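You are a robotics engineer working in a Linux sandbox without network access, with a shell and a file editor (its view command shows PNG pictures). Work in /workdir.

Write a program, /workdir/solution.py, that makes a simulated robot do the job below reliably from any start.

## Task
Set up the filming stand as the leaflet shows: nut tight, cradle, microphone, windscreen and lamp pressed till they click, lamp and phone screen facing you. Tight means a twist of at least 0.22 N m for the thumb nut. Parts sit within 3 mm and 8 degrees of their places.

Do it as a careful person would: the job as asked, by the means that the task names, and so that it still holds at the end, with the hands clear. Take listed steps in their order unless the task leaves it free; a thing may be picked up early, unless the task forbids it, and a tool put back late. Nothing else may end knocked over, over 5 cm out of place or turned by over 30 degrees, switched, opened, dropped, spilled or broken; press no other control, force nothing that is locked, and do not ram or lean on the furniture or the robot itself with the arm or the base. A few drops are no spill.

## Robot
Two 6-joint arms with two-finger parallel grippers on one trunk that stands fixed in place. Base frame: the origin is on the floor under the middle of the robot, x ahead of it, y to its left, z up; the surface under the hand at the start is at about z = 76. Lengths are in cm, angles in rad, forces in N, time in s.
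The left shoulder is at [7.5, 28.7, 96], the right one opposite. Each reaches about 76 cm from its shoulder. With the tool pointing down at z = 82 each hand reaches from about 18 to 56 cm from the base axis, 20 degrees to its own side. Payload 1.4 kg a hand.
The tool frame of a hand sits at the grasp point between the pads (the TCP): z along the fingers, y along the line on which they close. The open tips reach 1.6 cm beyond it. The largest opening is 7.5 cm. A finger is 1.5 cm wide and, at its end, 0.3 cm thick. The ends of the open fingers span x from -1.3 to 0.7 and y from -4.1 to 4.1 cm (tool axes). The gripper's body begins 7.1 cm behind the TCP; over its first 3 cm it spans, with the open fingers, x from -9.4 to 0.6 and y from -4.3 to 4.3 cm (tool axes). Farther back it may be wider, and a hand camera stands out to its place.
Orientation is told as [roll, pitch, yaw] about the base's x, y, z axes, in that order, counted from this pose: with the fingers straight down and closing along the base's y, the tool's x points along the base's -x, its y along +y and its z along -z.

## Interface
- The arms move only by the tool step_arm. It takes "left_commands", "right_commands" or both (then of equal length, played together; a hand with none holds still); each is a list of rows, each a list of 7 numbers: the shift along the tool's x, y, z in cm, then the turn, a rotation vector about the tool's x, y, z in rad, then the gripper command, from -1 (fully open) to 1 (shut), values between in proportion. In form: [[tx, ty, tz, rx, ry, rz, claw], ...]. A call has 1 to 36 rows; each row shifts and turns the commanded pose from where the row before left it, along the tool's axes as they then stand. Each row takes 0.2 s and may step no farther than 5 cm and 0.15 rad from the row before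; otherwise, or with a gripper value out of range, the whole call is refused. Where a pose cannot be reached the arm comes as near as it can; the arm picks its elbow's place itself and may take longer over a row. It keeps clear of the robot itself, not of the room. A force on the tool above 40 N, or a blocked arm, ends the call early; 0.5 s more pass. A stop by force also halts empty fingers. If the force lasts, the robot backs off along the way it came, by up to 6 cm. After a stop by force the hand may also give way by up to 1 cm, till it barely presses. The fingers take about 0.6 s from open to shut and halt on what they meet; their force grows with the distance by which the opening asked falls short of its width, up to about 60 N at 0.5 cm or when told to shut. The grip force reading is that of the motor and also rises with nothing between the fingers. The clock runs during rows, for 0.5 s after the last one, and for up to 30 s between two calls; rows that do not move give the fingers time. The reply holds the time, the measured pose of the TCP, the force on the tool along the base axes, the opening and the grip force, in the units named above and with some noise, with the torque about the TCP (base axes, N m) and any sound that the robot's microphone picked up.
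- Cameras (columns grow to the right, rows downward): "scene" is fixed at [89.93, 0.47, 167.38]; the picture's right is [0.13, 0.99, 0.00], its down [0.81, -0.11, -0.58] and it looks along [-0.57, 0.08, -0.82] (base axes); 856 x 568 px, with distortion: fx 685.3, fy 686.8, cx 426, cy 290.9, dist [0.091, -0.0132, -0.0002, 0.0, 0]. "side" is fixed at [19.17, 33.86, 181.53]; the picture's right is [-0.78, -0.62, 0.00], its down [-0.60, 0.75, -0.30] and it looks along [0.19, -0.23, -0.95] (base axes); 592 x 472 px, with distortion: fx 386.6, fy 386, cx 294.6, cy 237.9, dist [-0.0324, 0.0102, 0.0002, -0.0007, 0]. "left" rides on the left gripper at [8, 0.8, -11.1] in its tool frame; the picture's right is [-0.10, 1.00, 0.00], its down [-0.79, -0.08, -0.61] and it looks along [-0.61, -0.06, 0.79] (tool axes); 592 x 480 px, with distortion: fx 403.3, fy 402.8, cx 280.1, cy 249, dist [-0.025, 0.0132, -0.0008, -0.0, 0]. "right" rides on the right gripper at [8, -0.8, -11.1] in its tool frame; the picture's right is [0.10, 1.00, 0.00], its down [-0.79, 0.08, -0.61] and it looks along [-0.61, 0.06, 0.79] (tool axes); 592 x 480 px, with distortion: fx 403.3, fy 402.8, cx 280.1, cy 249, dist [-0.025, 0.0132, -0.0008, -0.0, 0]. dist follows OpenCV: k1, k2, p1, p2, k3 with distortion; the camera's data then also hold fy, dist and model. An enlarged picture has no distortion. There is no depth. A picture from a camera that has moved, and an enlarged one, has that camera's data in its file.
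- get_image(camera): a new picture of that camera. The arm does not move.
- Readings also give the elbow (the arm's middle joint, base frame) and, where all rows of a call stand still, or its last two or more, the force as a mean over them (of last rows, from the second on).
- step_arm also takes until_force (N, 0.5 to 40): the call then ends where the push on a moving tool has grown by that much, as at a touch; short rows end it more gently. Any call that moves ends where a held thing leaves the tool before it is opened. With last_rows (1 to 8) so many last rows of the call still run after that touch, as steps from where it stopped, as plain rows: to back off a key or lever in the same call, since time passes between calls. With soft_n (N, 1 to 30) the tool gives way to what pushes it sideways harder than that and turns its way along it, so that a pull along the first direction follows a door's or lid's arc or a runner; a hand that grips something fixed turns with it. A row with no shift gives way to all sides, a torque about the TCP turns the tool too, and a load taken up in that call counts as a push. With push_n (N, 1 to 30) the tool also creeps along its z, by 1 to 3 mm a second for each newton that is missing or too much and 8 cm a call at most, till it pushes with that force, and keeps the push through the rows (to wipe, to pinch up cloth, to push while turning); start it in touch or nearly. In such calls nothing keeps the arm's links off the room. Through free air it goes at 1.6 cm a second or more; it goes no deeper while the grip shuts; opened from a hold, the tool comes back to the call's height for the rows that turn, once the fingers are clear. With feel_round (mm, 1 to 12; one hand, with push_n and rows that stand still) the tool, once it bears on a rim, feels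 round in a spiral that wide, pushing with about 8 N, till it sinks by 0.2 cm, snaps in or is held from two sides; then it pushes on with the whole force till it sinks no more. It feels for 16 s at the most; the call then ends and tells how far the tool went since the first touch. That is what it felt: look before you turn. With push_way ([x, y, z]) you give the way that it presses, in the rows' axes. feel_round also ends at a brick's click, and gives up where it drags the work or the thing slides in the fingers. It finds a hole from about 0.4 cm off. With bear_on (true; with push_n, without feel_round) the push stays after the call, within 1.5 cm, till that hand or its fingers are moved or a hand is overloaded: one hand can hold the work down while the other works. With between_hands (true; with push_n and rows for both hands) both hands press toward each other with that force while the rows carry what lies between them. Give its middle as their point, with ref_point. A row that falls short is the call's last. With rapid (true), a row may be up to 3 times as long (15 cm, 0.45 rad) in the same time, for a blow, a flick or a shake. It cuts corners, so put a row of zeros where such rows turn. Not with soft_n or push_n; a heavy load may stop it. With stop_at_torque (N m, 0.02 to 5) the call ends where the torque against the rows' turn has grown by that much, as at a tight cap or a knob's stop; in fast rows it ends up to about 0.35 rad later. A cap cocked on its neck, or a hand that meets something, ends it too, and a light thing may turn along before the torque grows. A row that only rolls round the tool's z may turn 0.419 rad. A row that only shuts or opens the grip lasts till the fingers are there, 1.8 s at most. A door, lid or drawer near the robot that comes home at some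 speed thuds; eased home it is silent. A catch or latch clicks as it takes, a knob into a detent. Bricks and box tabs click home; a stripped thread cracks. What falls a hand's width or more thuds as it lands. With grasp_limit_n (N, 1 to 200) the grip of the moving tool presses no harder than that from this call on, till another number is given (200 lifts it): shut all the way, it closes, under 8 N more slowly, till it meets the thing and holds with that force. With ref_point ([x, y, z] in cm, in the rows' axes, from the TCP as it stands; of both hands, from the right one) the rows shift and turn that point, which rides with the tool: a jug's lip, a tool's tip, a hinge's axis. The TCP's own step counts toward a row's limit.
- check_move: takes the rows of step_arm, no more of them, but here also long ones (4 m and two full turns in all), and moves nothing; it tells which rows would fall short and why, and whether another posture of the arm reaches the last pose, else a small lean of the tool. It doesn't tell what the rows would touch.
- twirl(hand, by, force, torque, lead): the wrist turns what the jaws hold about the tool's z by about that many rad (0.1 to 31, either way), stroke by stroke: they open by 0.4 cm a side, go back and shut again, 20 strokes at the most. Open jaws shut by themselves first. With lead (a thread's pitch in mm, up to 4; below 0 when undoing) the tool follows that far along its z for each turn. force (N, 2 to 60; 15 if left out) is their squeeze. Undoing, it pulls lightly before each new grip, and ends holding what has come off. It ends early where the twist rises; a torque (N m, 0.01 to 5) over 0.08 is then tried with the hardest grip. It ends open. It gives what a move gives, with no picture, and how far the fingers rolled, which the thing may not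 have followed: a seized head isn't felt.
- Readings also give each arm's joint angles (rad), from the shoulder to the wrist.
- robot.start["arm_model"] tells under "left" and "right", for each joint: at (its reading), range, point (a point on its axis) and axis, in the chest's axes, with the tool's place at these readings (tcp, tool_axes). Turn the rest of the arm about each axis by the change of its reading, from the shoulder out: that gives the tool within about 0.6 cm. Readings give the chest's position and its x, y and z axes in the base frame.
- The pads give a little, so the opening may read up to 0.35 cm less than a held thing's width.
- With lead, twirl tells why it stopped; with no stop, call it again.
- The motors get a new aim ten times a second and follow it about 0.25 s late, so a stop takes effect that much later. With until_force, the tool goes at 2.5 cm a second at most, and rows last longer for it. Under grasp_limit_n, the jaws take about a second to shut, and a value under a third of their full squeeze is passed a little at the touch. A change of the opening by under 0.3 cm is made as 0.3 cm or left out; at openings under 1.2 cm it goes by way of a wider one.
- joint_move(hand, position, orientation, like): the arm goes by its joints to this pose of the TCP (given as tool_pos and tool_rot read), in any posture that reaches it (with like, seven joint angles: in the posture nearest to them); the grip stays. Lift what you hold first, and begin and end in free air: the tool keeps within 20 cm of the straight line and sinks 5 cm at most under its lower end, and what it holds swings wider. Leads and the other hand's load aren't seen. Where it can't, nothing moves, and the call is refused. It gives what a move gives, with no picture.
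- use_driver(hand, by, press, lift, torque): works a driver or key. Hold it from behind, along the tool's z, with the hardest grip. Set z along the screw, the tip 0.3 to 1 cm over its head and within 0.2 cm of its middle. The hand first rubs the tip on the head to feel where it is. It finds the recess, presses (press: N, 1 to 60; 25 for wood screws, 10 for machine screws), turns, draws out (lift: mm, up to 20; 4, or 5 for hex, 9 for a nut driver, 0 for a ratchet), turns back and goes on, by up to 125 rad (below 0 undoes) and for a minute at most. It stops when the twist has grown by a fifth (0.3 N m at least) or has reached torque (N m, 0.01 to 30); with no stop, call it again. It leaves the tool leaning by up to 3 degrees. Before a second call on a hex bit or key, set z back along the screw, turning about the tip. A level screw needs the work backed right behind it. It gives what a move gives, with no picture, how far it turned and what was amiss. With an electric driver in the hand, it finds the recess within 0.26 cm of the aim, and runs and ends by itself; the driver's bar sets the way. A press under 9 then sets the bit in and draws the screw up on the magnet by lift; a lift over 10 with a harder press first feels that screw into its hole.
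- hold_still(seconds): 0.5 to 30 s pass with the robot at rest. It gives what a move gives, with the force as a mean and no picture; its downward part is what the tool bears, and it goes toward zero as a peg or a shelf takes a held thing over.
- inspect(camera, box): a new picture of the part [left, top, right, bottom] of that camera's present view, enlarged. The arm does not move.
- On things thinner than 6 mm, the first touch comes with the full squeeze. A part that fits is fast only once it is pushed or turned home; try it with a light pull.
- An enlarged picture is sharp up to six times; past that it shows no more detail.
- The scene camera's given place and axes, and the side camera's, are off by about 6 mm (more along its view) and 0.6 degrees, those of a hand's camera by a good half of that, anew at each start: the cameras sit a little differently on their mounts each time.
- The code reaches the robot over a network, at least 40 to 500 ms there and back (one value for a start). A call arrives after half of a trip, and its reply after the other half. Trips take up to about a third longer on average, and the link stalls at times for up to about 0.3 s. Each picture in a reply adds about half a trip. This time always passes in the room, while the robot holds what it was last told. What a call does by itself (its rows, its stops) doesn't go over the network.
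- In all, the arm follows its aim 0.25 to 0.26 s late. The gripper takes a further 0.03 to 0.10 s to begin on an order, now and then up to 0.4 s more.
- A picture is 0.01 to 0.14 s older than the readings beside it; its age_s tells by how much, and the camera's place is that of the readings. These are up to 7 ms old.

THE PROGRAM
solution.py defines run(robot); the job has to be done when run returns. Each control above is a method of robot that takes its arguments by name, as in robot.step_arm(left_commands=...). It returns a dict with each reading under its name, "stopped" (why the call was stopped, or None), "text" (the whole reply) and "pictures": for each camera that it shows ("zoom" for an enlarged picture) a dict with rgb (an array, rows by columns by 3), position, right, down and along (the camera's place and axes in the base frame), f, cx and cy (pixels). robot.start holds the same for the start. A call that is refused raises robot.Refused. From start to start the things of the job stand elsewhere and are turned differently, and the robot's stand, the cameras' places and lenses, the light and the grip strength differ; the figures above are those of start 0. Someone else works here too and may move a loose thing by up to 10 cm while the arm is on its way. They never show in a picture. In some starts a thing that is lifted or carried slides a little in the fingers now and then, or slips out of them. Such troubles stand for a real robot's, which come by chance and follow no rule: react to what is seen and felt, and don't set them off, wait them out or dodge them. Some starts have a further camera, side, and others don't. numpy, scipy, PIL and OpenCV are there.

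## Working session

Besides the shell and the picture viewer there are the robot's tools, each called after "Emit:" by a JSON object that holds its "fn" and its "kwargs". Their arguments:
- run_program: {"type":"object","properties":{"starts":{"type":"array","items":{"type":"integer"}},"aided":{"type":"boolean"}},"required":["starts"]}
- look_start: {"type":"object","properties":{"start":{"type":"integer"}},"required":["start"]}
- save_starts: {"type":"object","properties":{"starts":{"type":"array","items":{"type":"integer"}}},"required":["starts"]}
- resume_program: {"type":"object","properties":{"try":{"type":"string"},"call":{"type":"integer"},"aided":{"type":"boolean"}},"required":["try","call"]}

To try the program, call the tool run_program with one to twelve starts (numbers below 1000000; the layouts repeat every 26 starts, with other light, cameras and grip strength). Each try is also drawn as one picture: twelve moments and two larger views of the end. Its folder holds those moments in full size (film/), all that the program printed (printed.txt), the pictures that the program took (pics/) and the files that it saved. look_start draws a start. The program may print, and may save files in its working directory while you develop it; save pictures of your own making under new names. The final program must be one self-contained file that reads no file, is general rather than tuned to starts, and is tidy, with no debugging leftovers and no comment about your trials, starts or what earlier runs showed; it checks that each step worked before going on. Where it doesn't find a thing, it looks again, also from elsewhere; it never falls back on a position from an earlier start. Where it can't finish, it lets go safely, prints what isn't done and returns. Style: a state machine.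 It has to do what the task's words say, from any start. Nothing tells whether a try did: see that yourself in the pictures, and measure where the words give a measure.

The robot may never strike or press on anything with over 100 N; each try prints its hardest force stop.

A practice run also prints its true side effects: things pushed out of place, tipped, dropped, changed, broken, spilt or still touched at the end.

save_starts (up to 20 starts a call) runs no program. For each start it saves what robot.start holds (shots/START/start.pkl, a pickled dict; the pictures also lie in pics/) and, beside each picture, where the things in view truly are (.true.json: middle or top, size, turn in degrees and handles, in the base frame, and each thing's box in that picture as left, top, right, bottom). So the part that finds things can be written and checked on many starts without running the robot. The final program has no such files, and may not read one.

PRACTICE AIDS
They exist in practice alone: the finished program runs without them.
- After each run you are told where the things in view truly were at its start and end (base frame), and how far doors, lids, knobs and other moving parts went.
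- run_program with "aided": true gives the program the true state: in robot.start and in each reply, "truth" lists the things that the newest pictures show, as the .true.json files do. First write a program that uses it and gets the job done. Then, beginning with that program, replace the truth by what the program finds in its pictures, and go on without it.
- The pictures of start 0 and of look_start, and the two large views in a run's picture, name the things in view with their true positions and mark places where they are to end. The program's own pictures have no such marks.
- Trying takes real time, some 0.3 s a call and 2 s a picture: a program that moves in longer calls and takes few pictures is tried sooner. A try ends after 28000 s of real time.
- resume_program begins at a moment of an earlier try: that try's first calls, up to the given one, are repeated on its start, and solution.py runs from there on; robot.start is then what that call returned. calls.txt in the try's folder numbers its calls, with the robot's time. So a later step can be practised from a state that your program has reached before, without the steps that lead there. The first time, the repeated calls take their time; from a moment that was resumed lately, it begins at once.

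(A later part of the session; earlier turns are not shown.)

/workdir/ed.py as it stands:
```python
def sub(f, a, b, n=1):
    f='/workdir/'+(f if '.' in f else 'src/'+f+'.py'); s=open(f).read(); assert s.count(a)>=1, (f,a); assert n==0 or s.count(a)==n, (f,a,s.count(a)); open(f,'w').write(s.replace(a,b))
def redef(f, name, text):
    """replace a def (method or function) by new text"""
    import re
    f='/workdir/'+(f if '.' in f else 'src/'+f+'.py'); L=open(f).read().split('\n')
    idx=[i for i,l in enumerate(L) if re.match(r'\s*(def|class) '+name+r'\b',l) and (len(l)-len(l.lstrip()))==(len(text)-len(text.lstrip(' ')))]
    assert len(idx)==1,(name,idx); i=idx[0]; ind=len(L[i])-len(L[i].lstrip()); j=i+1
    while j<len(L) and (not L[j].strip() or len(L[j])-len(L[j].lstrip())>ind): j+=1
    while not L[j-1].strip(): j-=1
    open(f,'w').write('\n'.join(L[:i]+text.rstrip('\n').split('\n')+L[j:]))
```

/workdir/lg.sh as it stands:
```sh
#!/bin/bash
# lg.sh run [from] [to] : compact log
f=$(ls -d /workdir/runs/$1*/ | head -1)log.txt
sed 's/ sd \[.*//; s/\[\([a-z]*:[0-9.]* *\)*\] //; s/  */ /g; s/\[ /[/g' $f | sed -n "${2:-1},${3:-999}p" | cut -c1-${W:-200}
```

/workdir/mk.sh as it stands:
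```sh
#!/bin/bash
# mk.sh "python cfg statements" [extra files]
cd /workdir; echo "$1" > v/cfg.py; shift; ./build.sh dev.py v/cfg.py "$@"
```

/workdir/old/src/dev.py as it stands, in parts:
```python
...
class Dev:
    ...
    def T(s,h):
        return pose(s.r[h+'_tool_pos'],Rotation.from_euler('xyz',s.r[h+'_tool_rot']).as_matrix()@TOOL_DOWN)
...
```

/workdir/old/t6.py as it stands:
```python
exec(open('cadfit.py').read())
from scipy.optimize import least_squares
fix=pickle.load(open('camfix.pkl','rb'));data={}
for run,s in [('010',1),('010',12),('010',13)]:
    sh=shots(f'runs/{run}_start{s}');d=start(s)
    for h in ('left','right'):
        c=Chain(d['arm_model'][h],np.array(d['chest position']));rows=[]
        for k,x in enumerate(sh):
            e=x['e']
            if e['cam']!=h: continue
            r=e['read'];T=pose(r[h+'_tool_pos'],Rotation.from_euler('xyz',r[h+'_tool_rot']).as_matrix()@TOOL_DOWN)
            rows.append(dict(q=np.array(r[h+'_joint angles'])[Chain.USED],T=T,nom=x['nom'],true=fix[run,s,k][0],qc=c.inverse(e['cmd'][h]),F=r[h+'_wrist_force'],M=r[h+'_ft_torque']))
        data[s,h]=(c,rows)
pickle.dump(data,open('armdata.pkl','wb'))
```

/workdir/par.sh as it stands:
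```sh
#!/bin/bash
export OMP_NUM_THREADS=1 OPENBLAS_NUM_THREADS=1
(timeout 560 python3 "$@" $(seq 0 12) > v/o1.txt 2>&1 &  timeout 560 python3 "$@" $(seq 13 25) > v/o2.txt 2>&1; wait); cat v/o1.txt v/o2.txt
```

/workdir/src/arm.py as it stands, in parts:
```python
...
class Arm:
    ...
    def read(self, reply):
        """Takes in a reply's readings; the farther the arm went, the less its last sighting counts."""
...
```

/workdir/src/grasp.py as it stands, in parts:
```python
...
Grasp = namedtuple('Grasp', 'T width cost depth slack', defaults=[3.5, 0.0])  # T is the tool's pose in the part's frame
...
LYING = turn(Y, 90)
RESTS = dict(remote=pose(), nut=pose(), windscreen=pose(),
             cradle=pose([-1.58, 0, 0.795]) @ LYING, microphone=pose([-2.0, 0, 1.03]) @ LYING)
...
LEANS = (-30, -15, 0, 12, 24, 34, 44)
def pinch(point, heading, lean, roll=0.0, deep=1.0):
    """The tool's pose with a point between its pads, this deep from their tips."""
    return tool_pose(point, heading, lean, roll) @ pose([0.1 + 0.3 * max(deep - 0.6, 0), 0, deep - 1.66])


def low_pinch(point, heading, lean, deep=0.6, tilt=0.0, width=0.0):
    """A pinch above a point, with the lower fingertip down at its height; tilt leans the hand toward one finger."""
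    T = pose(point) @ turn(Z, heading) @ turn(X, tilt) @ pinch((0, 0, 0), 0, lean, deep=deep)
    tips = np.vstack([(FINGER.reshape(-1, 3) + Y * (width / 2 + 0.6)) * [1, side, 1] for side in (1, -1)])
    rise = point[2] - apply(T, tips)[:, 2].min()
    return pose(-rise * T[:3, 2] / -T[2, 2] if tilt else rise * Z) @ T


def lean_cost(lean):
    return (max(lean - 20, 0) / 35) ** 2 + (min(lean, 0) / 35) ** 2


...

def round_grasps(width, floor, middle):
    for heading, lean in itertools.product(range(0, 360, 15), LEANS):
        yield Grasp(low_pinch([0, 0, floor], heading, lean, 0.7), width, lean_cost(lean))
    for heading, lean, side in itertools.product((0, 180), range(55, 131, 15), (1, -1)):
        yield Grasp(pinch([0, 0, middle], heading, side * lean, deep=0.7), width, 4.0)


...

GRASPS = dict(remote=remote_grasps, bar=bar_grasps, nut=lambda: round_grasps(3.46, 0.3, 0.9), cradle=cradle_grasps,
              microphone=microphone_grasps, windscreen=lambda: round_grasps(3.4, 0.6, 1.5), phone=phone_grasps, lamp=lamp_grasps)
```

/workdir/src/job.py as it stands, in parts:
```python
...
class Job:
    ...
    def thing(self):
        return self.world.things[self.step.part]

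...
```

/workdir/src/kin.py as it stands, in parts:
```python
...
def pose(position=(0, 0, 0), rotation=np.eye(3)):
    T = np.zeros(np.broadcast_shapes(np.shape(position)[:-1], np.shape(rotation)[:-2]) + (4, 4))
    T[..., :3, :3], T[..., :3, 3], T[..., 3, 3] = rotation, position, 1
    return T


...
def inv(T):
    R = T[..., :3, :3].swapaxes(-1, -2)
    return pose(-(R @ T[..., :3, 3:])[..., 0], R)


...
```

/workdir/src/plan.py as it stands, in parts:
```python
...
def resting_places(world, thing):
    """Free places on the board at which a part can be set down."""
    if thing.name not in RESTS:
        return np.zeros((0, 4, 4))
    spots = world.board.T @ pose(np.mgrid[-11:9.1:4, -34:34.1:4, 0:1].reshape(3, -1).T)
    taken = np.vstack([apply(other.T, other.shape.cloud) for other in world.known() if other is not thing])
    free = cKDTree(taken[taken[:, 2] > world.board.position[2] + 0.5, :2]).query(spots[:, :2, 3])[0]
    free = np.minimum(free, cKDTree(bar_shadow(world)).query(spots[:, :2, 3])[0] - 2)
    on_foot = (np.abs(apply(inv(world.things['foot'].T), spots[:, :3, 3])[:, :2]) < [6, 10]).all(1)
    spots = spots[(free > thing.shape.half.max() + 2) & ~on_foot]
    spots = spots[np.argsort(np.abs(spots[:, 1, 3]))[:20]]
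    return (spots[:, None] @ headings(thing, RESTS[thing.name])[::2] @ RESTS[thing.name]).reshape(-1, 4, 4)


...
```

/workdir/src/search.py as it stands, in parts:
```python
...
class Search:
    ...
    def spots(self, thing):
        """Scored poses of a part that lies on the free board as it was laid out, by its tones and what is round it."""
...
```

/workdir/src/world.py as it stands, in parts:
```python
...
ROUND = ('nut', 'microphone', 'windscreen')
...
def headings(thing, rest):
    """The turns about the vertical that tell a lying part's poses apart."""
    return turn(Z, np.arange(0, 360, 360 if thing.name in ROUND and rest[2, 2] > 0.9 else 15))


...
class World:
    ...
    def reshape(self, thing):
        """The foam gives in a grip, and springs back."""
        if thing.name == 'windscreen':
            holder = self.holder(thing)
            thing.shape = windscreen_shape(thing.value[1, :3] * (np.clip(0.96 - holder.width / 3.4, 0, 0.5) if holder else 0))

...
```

```bash
cd /workdir && cat > v/e103.py <<'E'
exec(open('ed.py').read())
sub('plan', '''    return (spots[:, None] @ headings(thing, RESTS[thing.name])[::2] @ RESTS[thing.name]).reshape(-1, 4, 4)
''', '''    rests = [RESTS[thing.name]]
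    if thing.name in ROUND and thing.T[2, 2] < 0.8 < rests[0][2, 2]:
        rests.append(pose(thing.shape.half[0] * Z) @ LYING @ pose(-thing.shape.middle))
    return (spots[:, None] @ np.concatenate([headings(thing, rest)[::2] @ rest for rest in rests])).reshape(-1, 4, 4)
''')
sub('plan', '"""Free places on the board at which a part can be set down."""', '"""Free places on the board at which a part can be set down; one that has tipped over may stay on its side."""')
E
python3 v/e103.py && ./mk.sh pass && time ./par.sh t30.py windscreen | cut -c1-150
```

```text
0 [42. 10.] f0:L f1:FAIL[47, 23] f0:L f1:L f0:L f1:++L_R
1 [42.  5.] f0:L f1:L_L f0:L f1:L f0:L f1:L_L
2 [42. 10.] f0:L f1:FAIL[50, 25] f0:L f1:L_L f0:L f1:L_L
3 [42.  0.] f0:L f1:+L f0:L f1:L f0:L f1:L
4 [47. 10.] f0:++L f1:L f0:L f1:L f0:L f1:FAIL[52, 32]
5 [37. 15.] f0:L f1:L f0:L f1:L f0:L f1:L
6 [42. -5.] f0:L f1:L f0:L f1:L f0:L f1:L
7 [47.  5.] f0:L f1:L_L f0:L f1:L f0:L f1:L
8 [42. 15.] f0:L f1:L f0:L f1:+L f0:L f1:L
9 [47.  5.] f0:L f1:L f0:L f1:L f0:L f1:L
10 [52.  0.] f0:FAIL[61, 13] f1:FAIL[63, 13] f0:L f1:L f0:L f1:L
11 [52.  5.] f0:L f1:+L f0:L f1:L f0:L f1:L
12 [42.  5.] f0:L f1:L f0:L f1:FAIL[49, 20] f0:L f1:L
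13 [42. 10.] f0:L f1:++L f0:L f1:L f0:L f1:L
14 [52.  0.] f0:L f1:FAIL[56, 20] f0:++L f1:L_R f0:++L f1:L
15 [47.  0.] f0:L f1:FAIL[60, 9] f0:L f1:L f0:L f1:L_R
16 [47. 10.] f0:L f1:L f0:L f1:L f0:L f1:FAIL[56, 25]
17 [47. 10.] f0:L f1:FAIL[54, 25] f0:L f1:L f0:L f1:L
18 [37.  0.] f0:L f1:++L_L f0:L f1:L f0:L f1:+L_R
19 [47. -5.] f0:L f1:+L f0:L f1:+L f0:L f1:FAIL[58, 14]
20 [42.  0.] f0:L f1:L f0:L f1:L f0:+L_L f1:L_R
21 [52.  5.] f0:L f1:FAIL[62, 24] f0:L f1:L_L f0:L f1:L
22 [42. -5.] f0:L f1:FAIL[54, 15] f0:L f1:R f0:L f1:L_R
23 [42. -5.] f0:+L f1:L f0:L f1:+L f0:L f1:++L
24 [37.  0.] f0:L f1:L_L f0:L f1:L f0:L f1:+L
25 [37. 15.] f0:L f1:FAIL[45, 32] f0:L f1:++L_L f0:L f1:L
real	4m6.725s
user	6m37.685s
sys	0m1.091s
```

```bash
cd /workdir && time ./par.sh t30.py nut | cut -c1-150
```

```text
0 [42. 10.] f0:L f1:R_L f0:L f1:FAIL[52, -5] f0:R f1:FAIL[54, -3]
1 [42.  5.] f0:R f1:+R_R f0:++L f1:R_R f0:L f1:++R_L
2 [42. 10.] f0:R f1:FAIL[54, -4] f0:L f1:FAIL[55, 6] f0:L f1:++R
3 [42.  0.] f0:R f1:+R_R f0:R f1:R_L f0:R f1:FAIL[58, -11]
4 [47. 10.] f0:FAIL[60, 8] f1:R f0:L f1:L f0:L f1:L_L
5 [37. 15.] f0:L f1:R_R f0:L f1:R_L f0:L f1:R
6 [42. -5.] f0:R f1:FAIL[51, -18] f0:R f1:R_L f0:R f1:R
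7 [47.  5.] f0:L f1:++R_L f0:L f1:R_L f0:L f1:R_L
8 [42. 15.] f0:L f1:FAIL[55, 5] f0:L f1:FAIL[52, 2] f0:++L f1:R_R
9 [47.  5.] f0:L f1:R f0:L f1:+R f0:L f1:R
10 [52.  0.] f0:R f1:R_L f0:R f1:R_R f0:R f1:R
11 [52.  5.] f0:R f1:R_R f0:L f1:L f0:L f1:R
12 [42.  5.] f0:R f1:+R_R f0:R f1:R_R f0:R f1:FAIL[56, -2]
13 [42. 10.] f0:L f1:++R_R f0:L f1:R f0:L f1:+R_R
14 [52.  0.] f0:++R f1:R_L f0:R_R f1:R_R f0:R f1:R_R
15 [47.  0.] f0:R f1:FAIL[58, -28] f0:++R f1:FAIL[63, -3] f0:R f1:L
16 [47. 10.] f0:FAIL[62, -2] f1:FAIL[61, 4] f0:+R_L f1:FAIL[63, 12] f0:L f1:FAIL[62, -1]
17 [47. 10.] f0:++L f1:L_R f0:R f1:FAIL[62, 3] f0:R f1:FAIL[57, -3]
18 [37.  0.] f0:R f1:R_L f0:L f1:L f0:R f1:FAIL[49, -13]
19 [47. -5.] f0:R f1:R_R f0:R f1:R_R f0:R f1:R
20 [42.  0.] f0:R f1:+R_L f0:R f1:R f0:R f1:R_L
21 [52.  5.] f0:L f1:FAIL[63, -14] f0:FAIL[63, -7] f1:FAIL[62, -35] f0:+R_L f1:R_R
22 [42. -5.] f0:R f1:FAIL[58, 3] f0:R f1:FAIL[55, -5] f0:R f1:R_L
23 [42. -5.] f0:R f1:L_L f0:R f1:FAIL[57, -27] f0:R f1:R
24 [37.  0.] f0:R f1:R_R f0:+R f1:L f0:R f1:R_L
25 [37. 15.] f0:R f1:+R_R f0:L f1:R f0:++L f1:FAIL[46, 2]
real	9m11.904s
user	18m4.180s
sys	0m4.798s
```

```bash
cd /workdir && cat > v/e104.py <<'E'
exec(open('ed.py').read())
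redef('grasp', 'round_grasps', '''def round_grasps(width, height, floor, middle, endwise):
    """From above, from the side and, for a part that has tipped over, at these headings across its ends."""
    for heading, lean in itertools.product(range(0, 360, 15), LEANS):
        yield Grasp(low_pinch([0, 0, floor], heading, lean, 0.7), width, lean_cost(lean))
    for heading, lean, side in itertools.product((0, 180), range(55, 131, 15), (1, -1)):
        yield Grasp(pinch([0, 0, middle], heading, side * lean, deep=0.7), width, 4.0)
    for heading, lean, side in itertools.product(endwise, LEANS, (1, -1)):
        yield Grasp(pose(height / 2 * Z) @ inv(LYING) @ pinch((0, 0, 0), side * heading, lean, deep=0.7), height, 5 + lean_cost(lean))
''')
sub('grasp', '''GRASPS = dict(remote=remote_grasps, bar=bar_grasps, nut=lambda: round_grasps(3.46, 0.3, 0.9), cradle=cradle_grasps,
              microphone=microphone_grasps, windscreen=lambda: round_grasps(3.4, 0.6, 1.5), phone=phone_grasps, lamp=lamp_grasps)
''', '''GRASPS = dict(remote=remote_grasps, bar=bar_grasps, nut=lambda: round_grasps(3.46, 1.52, 0.3, 0.9, [90]),
              cradle=cradle_grasps, microphone=microphone_grasps, windscreen=lambda: round_grasps(3.4, 4.0, 0.6, 1.5, [45, 90, 135]),
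              phone=phone_grasps, lamp=lamp_grasps)
''')
E
python3 v/e104.py && ./mk.sh pass && time ./par.sh t6.py all | cut -c1-200
```

```text
0 [42. 10.] |rem 6 R_L |bar 1 L |nut 1 R |cra 8 R_L53N |mic 6 L33N |win 1 L100N |pho 3 R |lam 4 L30N
1 [42.  5.] |rem 2 R |bar 1 L |nut 1 R |cra 9 R_L58N 4s |mic 8 L_R29N |win 1 L99N |pho 3 R |lam 5 L32N
2 [42. 10.] |rem 2 R |bar 1 L |nut 2 R |cra 8 R_L53N |mic 2 L44N |win 1 L100N |pho 3 R |lam 4 L30N
3 [42.  0.] |rem 6 R_L |bar 1 R |nut 1 R |cra 8 R_L64N |mic 7 L30N |win 1 L96N |pho 4 R |lam 5 L34N
4 [47. 10.] |rem 2 L |bar 2 L |nut 1 L |cra 15 R_L46N |mic 8 L_L31N 4s |win 1 L90N |pho 4 R |lam 4 L34N
5 [37. 15.] |rem 7 R_L |bar 1 L |nut 1 L |cra 11 R^L95N 4s |mic 8 L_L42N 7s |win 1 L115N |pho 1 L |lam 5 L29N
6 [42. -5.] |rem 3 R |bar 1 R |nut 1 R |cra 11 R_L48N |mic 7 L30N |win 1 L91N |pho 13 R^L |lam 4 R24N
7 [47.  5.] |rem 2 R |bar 2 L |nut 1 L |cra 9 R_L50N |mic 3 L40N |win 1 L88N |pho 14 R^L 3s |lam 4 L36N
8 [42. 15.] |rem 6 L |bar 1 L |nut 2 R |cra 9 R_L47N |mic 3 L55N |win 1 L97N |pho 3 L |lam 4 L33N
9 [47.  5.] |rem 17 R_L |bar 2 L |nut 1 L |cra 8 R_L50N |mic 3 L33N |win 1 L88N |pho 14 R^L |lam 4 L36N
10 [52.  0.] |rem 2 R |bar 11 L^R |nut 2 R |cra 12 R_L37N |mic 3 L33N |win 2 L53N |pho 16 R^L |lam 3 L38N
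11 [52.  5.] |rem 2 R |bar 11 R^L |nut 2 L |cra 9 L_L45N |mic 3 L29N |win 2 L53N |pho 17 R^L |lam 3 L35N
12 [42.  5.] |rem 13 R_L |bar 1 L |nut 1 R |cra 9 R_L58N 4s |mic 4 L31N |win 1 L99N |pho 3 R |lam 5 L32N
13 [42. 10.] |rem 2 R |bar 1 L |nut 1 L |cra 9 R_L53N |mic 3 L44N |win 1 L100N |pho 3 R |lam 4 L30N
14 [52.  0.] |rem 7 R_L |bar 11 R^L |nut 2 R |cra 11 R_L37N |mic 8 L_L31N 4s |win 2 L53N |pho 16 R^L |lam 3 L38N
15 [47.  0.] |rem 13 R_L |bar 2 R |nut 1 R |cra 10 R_L40N |mic 8 L_R33N 3s |win 1 L87N |pho 14 R^L |lam 4 L32N
16 [47. 10.] |rem 2 R |bar 2 L |nut 8 R_L 3s |cra 3 L46N |mic 7 L34N |win 1 L90N |pho 4 R |lam 4 L34N
17 [47. 10.] |rem 6 R_L |bar 2 L SLACK |nut 1001  4s |cra 8 R_L46N |mic 8 L_L31N 5s |win 1 L87N |pho 4 R |lam 4 L33N
18 [37.  0.] |rem 7 R_R |bar 1 R |nut 1 R |cra 10 R^L48N 4s |mic 7 L31N |win 1 L106N |pho 3 R |lam 4 R24N
19 [47. -5.] |rem 3 R |bar 2 R |nut 1 R |cra 12 L^R91N 4s |mic 8 L_R51N 6s |win 2 L56N |pho 14 R^L |lam 4 L45N
20 [42.  0.] |rem 2 L |bar 1 R |nut 1 R |cra 8 R_L64N |mic 8 L_R28N 3s |win 1 L96N |pho 4 R |lam 5 L34N
21 [52.  5.] |rem 6 R_L |bar 11 L^R |nut 2 R |cra 9 R_L45N |mic 4 L37N |win 2 L53N |pho 17 R^L |lam 3 L35N
22 [42. -5.] |rem 2 R |bar 1 R |nut 1 R |cra 10 R_L48N 3s |mic 7 L30N |win 1 L91N |pho 13 R^L 3s |lam 4 R24N
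23 [42. -5.] |rem 6 R_L |bar 1 R |nut 1 R |cra 11 R_L47N |mic 3 L29N |win 1 L91N |pho 13 R^L |lam 4 R24N
24 [37.  0.] |rem 4 R |bar 1 R |nut 1 R |cra 10 R^L48N 4s |mic 13 L_R29N 7s |win 1 L106N |pho 3 R |lam 5 R24N
25 [37. 15.] |rem 2 R |bar 1 L |nut 1 L |cra 10 L^R92N 5s |mic 4 L35N |win 1 L115N |pho 1 L |lam 5 L29N
real	2m33.945s
user	4m39.400s
sys	0m0.434s
```

Emit:
{"fn": "run_program", "kwargs": {"starts": [54,61,65,69,75,77,76,82,83,94]}}

```text
start 54: the program ran to its end; ended at 997 s after 502 calls; force stops 0; side effects: none; picture: runs/037_start54/film.png
truly, at the start (base frame, cm): shutter remote middle [33.5, -25.1, 77.5], turned 113.0 degrees; cross bar middle [30.0, 9.0, 78.4], turned -90.0 degrees; pink phone middle [49.5, -22.0, 84.2], turned 0.0 degrees; thumb nut middle [53.9, -7.9, 77.6], turned -17.0 degrees; phone cradle middle [42.7, -31.6, 77.7], turned -106.0 degrees; microphone middle [35.1, 33.4, 77.9], turned -85.0 degrees; foam windscreen middle [39.2, 42.0, 78.9], turned -86.0 degrees; small ring lamp middle [49.0, 40.0, 87.6], turned -90.0 degrees; filming stand work board middle [42.0, 10.0, 78.0], turned -90.0 degrees; filming stand foot middle [47.0, 10.0, 82.6], turned -90.0 degrees
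truly, at the end (base frame, cm): shutter remote middle [44.2, 10.0, 78.9], turned -90.0 degrees; cross bar middle [49.8, 8.0, 83.4], turned -91.0 degrees; pink phone middle [49.5, -3.5, 91.8], turned -93.0 degrees; thumb nut middle [49.8, 10.0, 84.6], turned -6.0 degrees; phone cradle middle [49.5, -3.5, 85.0], turned 87.0 degrees; microphone middle [50.1, 20.5, 86.6], turned 107.0 degrees; foam windscreen middle [50.1, 20.5, 90.0], turned -90.0 degrees; small ring lamp middle [49.8, 10.0, 95.7], turned -89.0 degrees; dragon t-shirt middle [40.4, -65.4, 80.1], its own corners (two of the hem, then the upper outer ends) [[26.9, -61.0, 76.2], [40.5, -63.6, 76.1], [31.9, -73.0, 76.3], [33.5, -57.6, 76.1]], the middle of its top edge [54.4, -66.3, 76.9], 13% lying open; filming stand work board middle [42.0, 10.0, 78.0], turned -90.0 degrees; filming stand foot middle [47.0, 10.0, 82.6], turned -90.0 degrees
cradle: it lies the other way round
The stand is set up.

start 61: the program ran to its end; ended at 159 s after 90 calls; force stops 0; side effects: none; picture: runs/037_start61/film.png
truly, at the start (base frame, cm): shutter remote middle [63.3, -28.1, 77.5], turned 18.0 degrees; cross bar middle [35.0, 4.0, 78.4], turned -90.0 degrees; pink phone middle [54.5, -27.0, 84.2], turned 0.0 degrees; thumb nut middle [36.7, -15.8, 77.6], turned -14.0 degrees; phone cradle middle [57.4, -35.0, 77.7], turned 12.0 degrees; microphone middle [45.7, 32.5, 77.9], turned -137.0 degrees; foam windscreen middle [37.3, 30.7, 78.9], turned 72.0 degrees; small ring lamp middle [54.0, 35.0, 87.6], turned -90.0 degrees; filming stand work board middle [47.0, 5.0, 78.0], turned -90.0 degrees; filming stand foot middle [52.0, 5.0, 82.6], turned -90.0 degrees
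truly, at the end (base frame, cm): shutter remote middle [37.3, -32.3, 77.5], turned 158.0 degrees; cross bar middle [35.0, 4.0, 78.4], turned -90.0 degrees; pink phone middle [54.5, -27.0, 84.2], turned 0.0 degrees; thumb nut middle [36.7, -15.8, 77.6], turned -14.0 degrees; phone cradle middle [57.4, -35.0, 77.7], turned 12.0 degrees; microphone middle [46.1, 32.1, 78.0], turned -47.0 degrees; foam windscreen middle [37.3, 30.7, 78.9], turned 72.0 degrees; small ring lamp middle [54.0, 35.0, 87.6], turned -90.0 degrees
truly, parts that move: laptop lid turns from 0 (shut) to 125 (open) degrees: 110.1 at the start, 110.1 to 110.1 on the way, 110.1 at the end
remote: stopped in row 29 (right hand): the held thing left the tool; the commanded pose is now the measured one
remote: it does not show where it was
remote: the right hand fell short
remote: the right hand fell short
remote: the right hand fell short
remote: the right hand fell short
remote: the right hand fell short
remote: the right hand fell short
remote: the right hand fell short
remote: the right hand fell short
remote: the right hand fell short
remote: the right hand fell short
Not done: remote, bar, nut, cradle, microphone, windscreen, phone, lamp

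start 65: the program ran to its end; ended at 1099 s after 513 calls; force stops 0; side effects: none; picture: runs/037_start65/film.png
truly, at the start (base frame, cm): shutter remote middle [38.5, -24.1, 77.5], turned 124.0 degrees; cross bar middle [30.0, 9.0, 78.4], turned -90.0 degrees; pink phone middle [49.5, -22.0, 84.2], turned 0.0 degrees; thumb nut middle [45.5, -4.9, 77.6], turned 159.0 degrees; phone cradle middle [54.7, -3.8, 77.7], turned -9.0 degrees; microphone middle [43.3, 25.2, 77.9], turned -129.0 degrees; foam windscreen middle [27.9, 39.1, 78.9], turned 116.0 degrees; small ring lamp middle [49.0, 40.0, 87.6], turned -90.0 degrees; filming stand work board middle [42.0, 10.0, 78.0], turned -90.0 degrees; filming stand foot middle [47.0, 10.0, 82.6], turned -90.0 degrees
truly, at the end (base frame, cm): shutter remote middle [44.3, 10.0, 78.9], turned -89.0 degrees; cross bar middle [49.8, 8.0, 83.4], turned -91.0 degrees; pink phone middle [49.6, -3.5, 91.8], turned -92.0 degrees; thumb nut middle [49.8, 10.0, 84.6], turned 152.0 degrees; phone cradle middle [49.6, -3.5, 85.0], turned 88.0 degrees; microphone middle [50.0, 20.5, 86.6], turned 165.0 degrees; foam windscreen middle [50.1, 20.5, 90.0], turned 101.0 degrees; small ring lamp middle [49.8, 10.0, 95.7], turned -90.0 degrees; filming stand work board middle [42.0, 10.0, 78.0], turned -90.0 degrees; dragon t-shirt middle [40.4, -65.4, 80.1], its own corners (two of the hem, then the upper outer ends) [[26.9, -61.0, 76.2], [40.5, -63.6, 76.1], [31.9, -73.0, 76.3], [33.5, -57.6, 76.1]], the middle of its top edge [54.4, -66.3, 76.9], 13% lying open; filming stand foot middle [47.0, 10.0, 82.6], turned -90.0 degrees
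cradle: it does not show where it was
The stand is set up.

start 69: the program ran to its end; ended at 1691 s after 717 calls; force stops 0; side effects: none; picture: runs/037_start69/film.png
truly, at the start (base frame, cm): shutter remote middle [43.0, -27.3, 77.5], turned -1.0 degrees; cross bar middle [35.0, 9.0, 78.4], turned -90.0 degrees; pink phone middle [54.5, -22.0, 84.2], turned 0.0 degrees; thumb nut middle [55.4, -3.6, 77.6], turned -69.0 degrees; phone cradle middle [36.5, -11.3, 77.7], turned -163.0 degrees; microphone middle [49.8, 25.3, 77.9], turned -19.0 degrees; foam windscreen middle [44.5, 37.8, 78.9], turned 47.0 degrees; small ring lamp middle [54.0, 40.0, 87.6], turned -90.0 degrees; filming stand work board middle [47.0, 10.0, 78.0], turned -90.0 degrees; filming stand foot middle [52.0, 10.0, 82.6], turned -90.0 degrees
truly, at the end (base frame, cm): shutter remote middle [49.2, 10.0, 78.9], turned -91.0 degrees; cross bar middle [54.8, 8.0, 83.4], turned -92.0 degrees; pink phone middle [72.3, -16.7, 76.4], turned -110.0 degrees; thumb nut middle [54.8, 10.0, 84.6], turned -50.0 degrees; phone cradle middle [54.4, -3.6, 85.1], turned 88.0 degrees; microphone middle [55.1, 20.4, 86.6], turned 180.0 degrees; foam windscreen middle [55.1, 20.4, 90.0], turned 105.0 degrees; small ring lamp middle [54.0, 40.0, 87.6], turned -90.0 degrees; dragon t-shirt middle [45.4, -65.4, 80.1], its own corners (two of the hem, then the upper outer ends) [[31.9, -61.0, 76.2], [45.5, -63.6, 76.1], [36.9, -73.0, 76.3], [38.5, -57.6, 76.1]], the middle of its top edge [59.4, -66.3, 76.9], 13% lying open
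cradle: it did not click
cradle: it did not click
phone: stopped in row 21 (right hand): the held thing left the tool; the commanded pose is now the measured one
phone: no hold takes it to its place
phone: no hold takes it to its place
phone: no hold takes it to its place
phone: no hold takes it to its place
phone: no hold takes it to its place
phone: no hold takes it to its place
phone: no hold takes it to its place
phone: no hold takes it to its place
phone: no hold takes it to its place
phone: no hold takes it to its place
phone: no hold takes it to its place
Not done: phone, lamp

start 75: the program ran to its end; ended at 1187 s after 541 calls; force stops 0; side effects: none; picture: runs/037_start75/film.png
truly, at the start (base frame, cm): shutter remote middle [40.4, -39.1, 77.5], turned 21.0 degrees; cross bar middle [30.0, -6.0, 78.4], turned -90.0 degrees; pink phone middle [49.5, -37.0, 84.2], turned 0.0 degrees; thumb nut middle [30.3, -38.4, 77.6], turned -40.0 degrees; phone cradle middle [54.1, -27.8, 77.7], turned -95.0 degrees; microphone middle [32.3, 14.0, 77.9], turned -63.0 degrees; foam windscreen middle [36.2, 18.9, 78.9], turned 10.0 degrees; small ring lamp middle [49.0, 25.0, 87.6], turned -90.0 degrees; filming stand work board middle [42.0, -5.0, 78.0], turned -90.0 degrees; filming stand foot middle [47.0, -5.0, 82.6], turned -90.0 degrees
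truly, at the end (base frame, cm): shutter remote middle [44.3, -5.0, 78.9], turned -90.0 degrees; cross bar middle [49.9, -7.0, 83.4], turned -87.0 degrees; pink phone middle [50.5, -18.4, 91.8], turned -88.0 degrees; thumb nut middle [49.8, -5.0, 84.6], turned -98.0 degrees; phone cradle middle [50.5, -18.5, 85.0], turned 93.0 degrees; microphone middle [49.3, 5.5, 86.6], turned 151.0 degrees; foam windscreen middle [49.3, 5.5, 90.0], turned -28.0 degrees; small ring lamp middle [49.8, -5.0, 95.7], turned -90.0 degrees
The stand is set up.

start 77: the program ran to its end; ended at 1028 s after 439 calls; force stops 0; side effects: none; picture: runs/037_start77/film.png
truly, at the start (base frame, cm): shutter remote middle [34.0, -17.5, 77.5], turned -176.0 degrees; cross bar middle [25.0, 14.0, 78.4], turned -90.0 degrees; pink phone middle [44.5, -17.0, 84.2], turned 0.0 degrees; thumb nut middle [40.2, -9.9, 77.6], turned 127.0 degrees; phone cradle middle [28.8, -7.2, 77.7], turned -110.0 degrees; microphone middle [39.5, 36.7, 77.9], turned -139.0 degrees; foam windscreen middle [26.5, 40.5, 78.9], turned 174.0 degrees; small ring lamp middle [44.0, 45.0, 87.6], turned -90.0 degrees; filming stand foot middle [42.0, 15.0, 82.6], turned -90.0 degrees; filming stand work board middle [37.0, 15.0, 78.0], turned -90.0 degrees; leaflet middle [67.0, 15.0, 89.3], turned -90.0 degrees
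truly, at the end (base frame, cm): shutter remote middle [39.2, 15.0, 78.9], turned -90.0 degrees; cross bar middle [44.8, 13.0, 83.4], turned -91.0 degrees; pink phone middle [44.5, 1.4, 91.9], turned -91.0 degrees; thumb nut middle [44.8, 15.0, 84.6], turned 150.0 degrees; phone cradle middle [44.5, 1.5, 85.1], turned 89.0 degrees; microphone middle [45.1, 25.5, 86.6], turned -152.0 degrees; foam windscreen middle [45.1, 25.5, 90.0], turned 69.0 degrees; small ring lamp middle [44.8, 15.0, 95.7], turned -90.0 degrees; dragon t-shirt middle [35.4, -60.4, 80.1], its own corners (two of the hem, then the upper outer ends) [[21.9, -56.0, 76.2], [35.5, -58.6, 76.1], [26.9, -68.0, 76.3], [28.5, -52.6, 76.1]], the middle of its top edge [49.4, -61.3, 76.9], 13% lying open; filming stand work board middle [37.0, 15.0, 78.0], turned -90.0 degrees; filming stand foot middle [42.0, 15.0, 82.6], turned -90.0 degrees
The stand is set up.

start 76: the program ran to its end; ended at 1163 s after 503 calls; force stops 0; side effects: none; picture: runs/037_start76/film.png
truly, at the start (base frame, cm): shutter remote middle [33.7, -35.5, 77.5], turned 49.0 degrees; cross bar middle [25.0, -1.0, 78.4], turned -90.0 degrees; pink phone middle [44.5, -32.0, 84.2], turned 0.0 degrees; thumb nut middle [38.2, -16.2, 77.6], turned -135.0 degrees; phone cradle middle [30.1, -26.0, 77.7], turned 150.0 degrees; microphone middle [40.0, 21.9, 77.9], turned -82.0 degrees; foam windscreen middle [30.5, 32.3, 78.9], turned 21.0 degrees; small ring lamp middle [44.0, 30.0, 87.6], turned -90.0 degrees; filming stand work board middle [37.0, 0.0, 78.0], turned -90.0 degrees; filming stand foot middle [42.0, 0.0, 82.6], turned -90.0 degrees; leaflet middle [67.0, 0.0, 89.3], turned -90.0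 degrees
truly, at the end (base frame, cm): shutter remote middle [39.2, 0.1, 78.9], turned -90.0 degrees; cross bar middle [44.8, -2.0, 83.4], turned -91.0 degrees; pink phone middle [43.9, -13.4, 91.9], turned -90.0 degrees; thumb nut middle [44.8, 0.0, 84.6], turned 173.0 degrees; phone cradle middle [44.6, -13.5, 85.1], turned 90.0 degrees; microphone middle [44.9, 10.5, 86.6], turned -177.0 degrees; foam windscreen middle [44.9, 10.5, 90.0], turned -104.0 degrees; small ring lamp middle [44.8, 0.0, 95.7], turned -90.0 degrees
nut: stopped in row 25 (right hand): the held thing left the tool; the commanded pose is now the measured one
The stand is set up.

start 82: the program ran to its end; ended at 1099 s after 515 calls; force stops 0; side effects: none; picture: runs/037_start82/film.png
truly, at the start (base frame, cm): shutter remote middle [45.5, -23.2, 77.5], turned -74.0 degrees; cross bar middle [35.0, 9.0, 78.4], turned -90.0 degrees; pink phone middle [54.5, -22.0, 84.2], turned 0.0 degrees; thumb nut middle [34.9, -16.1, 77.6], turned -174.0 degrees; phone cradle middle [53.9, -15.4, 77.7], turned 62.0 degrees; microphone middle [42.2, 32.5, 77.9], turned 3.0 degrees; foam windscreen middle [38.6, 39.5, 78.9], turned 104.0 degrees; small ring lamp middle [54.0, 40.0, 87.6], turned -90.0 degrees; filming stand work board middle [47.0, 10.0, 78.0], turned -90.0 degrees; filming stand foot middle [52.0, 10.0, 82.6], turned -90.0 degrees; dragon t-shirt middle [45.4, -65.4, 80.1], its own corners (two of the hem, then the upper outer ends) [[31.9, -61.0, 76.2], [45.5, -63.6, 76.1], [36.9, -73.0, 76.3], [38.5, -57.6, 76.1]], the middle of its top edge [59.4, -66.3, 76.9], 13% lying open
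truly, at the end (base frame, cm): shutter remote middle [49.3, 10.0, 78.9], turned -90.0 degrees; cross bar middle [54.8, 8.0, 83.4], turned -91.0 degrees; pink phone middle [54.7, -3.5, 91.8], turned -93.0 degrees; thumb nut middle [54.8, 10.0, 84.6], turned -150.0 degrees; phone cradle middle [54.7, -3.5, 85.0], turned 87.0 degrees; microphone middle [55.0, 20.5, 86.6], turned -156.0 degrees; foam windscreen middle [55.0, 20.5, 90.0], turned 10.0 degrees; small ring lamp middle [54.8, 10.0, 95.7], turned -89.0 degrees; dragon t-shirt middle [45.4, -65.4, 80.1], its own corners (two of the hem, then the upper outer ends) [[31.9, -61.0, 76.2], [45.5, -63.6, 76.1], [36.9, -73.0, 76.3], [38.5, -57.6, 76.1]], the middle of its top edge [59.4, -66.3, 76.9], 13% lying open
The stand is set up.

start 83: the program ran to its end; ended at 1201 s after 591 calls; force stops 0; side effects: none; picture: runs/037_start83/film.png
truly, at the start (base frame, cm): shutter remote middle [45.3, -23.3, 77.5], turned 42.0 degrees; cross bar middle [25.0, 14.0, 78.4], turned -90.0 degrees; pink phone middle [44.5, -17.0, 84.2], turned 0.0 degrees; thumb nut middle [22.9, -19.4, 77.6], turned -106.0 degrees; phone cradle middle [39.8, -9.1, 77.7], turned 60.0 degrees; microphone middle [37.5, 31.6, 77.9], turned 27.0 degrees; foam windscreen middle [33.1, 40.3, 78.9], turned 150.0 degrees; small ring lamp middle [44.0, 45.0, 87.6], turned -90.0 degrees; filming stand work board middle [37.0, 15.0, 78.0], turned -90.0 degrees; filming stand foot middle [42.0, 15.0, 82.6], turned -90.0 degrees; leaflet middle [67.0, 15.0, 89.3], turned -90.0 degrees
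truly, at the end (base frame, cm): shutter remote middle [39.1, 14.9, 78.9], turned -90.0 degrees; cross bar middle [44.6, 12.9, 83.4], turned -91.0 degrees; pink phone middle [44.5, 1.4, 91.8], turned -91.0 degrees; thumb nut middle [44.6, 15.0, 84.6], turned -37.0 degrees; phone cradle middle [44.4, 1.4, 85.0], turned 89.0 degrees; microphone middle [44.8, 25.4, 86.6], turned 163.0 degrees; foam windscreen middle [44.9, 25.4, 90.0], turned 155.0 degrees; small ring lamp middle [44.6, 15.0, 95.7], turned -89.0 degrees; dragon t-shirt middle [35.4, -60.4, 80.1], its own corners (two of the hem, then the upper outer ends) [[21.9, -56.0, 76.2], [35.5, -58.6, 76.1], [26.9, -68.0, 76.3], [28.5, -52.6, 76.1]], the middle of its top edge [49.4, -61.3, 76.9], 13% lying open; filming stand work board middle [36.8, 14.9, 78.0], turned -90.0 degrees; filming stand foot middle [41.8, 15.0, 82.6], turned -90.0 degrees
nut: stopped in row 8 (left hand): the held thing left the tool; the commanded pose is now the measured one
nut: stopped in row 8 (left hand): the held thing left the tool; the commanded pose is now the measured one
The stand is set up.

start 94: the program ran to its end; ended at 1087 s after 540 calls; force stops 0; side effects: none; picture: runs/037_start94/film.png
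truly, at the start (base frame, cm): shutter remote middle [56.2, -28.5, 77.5], turned -128.0 degrees; cross bar middle [35.0, 9.0, 78.4], turned -90.0 degrees; pink phone middle [54.5, -22.0, 84.2], turned 0.0 degrees; thumb nut middle [61.8, -7.4, 77.6], turned -28.0 degrees; phone cradle middle [29.1, -1.3, 77.3], turned 92.0 degrees; microphone middle [48.5, 27.7, 77.9], turned 103.0 degrees; foam windscreen middle [38.0, 36.4, 78.9], turned -91.0 degrees; small ring lamp middle [54.0, 40.0, 87.6], turned -90.0 degrees; filming stand work board middle [47.0, 10.0, 78.0], turned -90.0 degrees; filming stand foot middle [52.0, 10.0, 82.6], turned -90.0 degrees
truly, at the end (base frame, cm): shutter remote middle [49.2, 10.0, 78.9], turned -89.0 degrees; cross bar middle [54.8, 8.0, 83.4], turned -91.0 degrees; pink phone middle [54.7, -3.6, 91.8], turned -92.0 degrees; thumb nut middle [54.8, 10.0, 84.6], turned -21.0 degrees; phone cradle middle [54.6, -3.5, 85.0], turned 88.0 degrees; microphone middle [55.0, 20.5, 86.6], turned -112.0 degrees; foam windscreen middle [55.0, 20.5, 90.0], turned -101.0 degrees; small ring lamp middle [54.8, 10.0, 95.7], turned -90.0 degrees; dragon t-shirt middle [45.4, -65.4, 80.1], its own corners (two of the hem, then the upper outer ends) [[31.9, -61.0, 76.2], [45.5, -63.6, 76.1], [36.9, -73.0, 76.3], [38.5, -57.6, 76.1]], the middle of its top edge [59.4, -66.3, 76.9], 13% lying open
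cradle: stopped in row 10 (left hand): the held thing left the tool; the commanded pose is now the measured one
The stand is set up.
```

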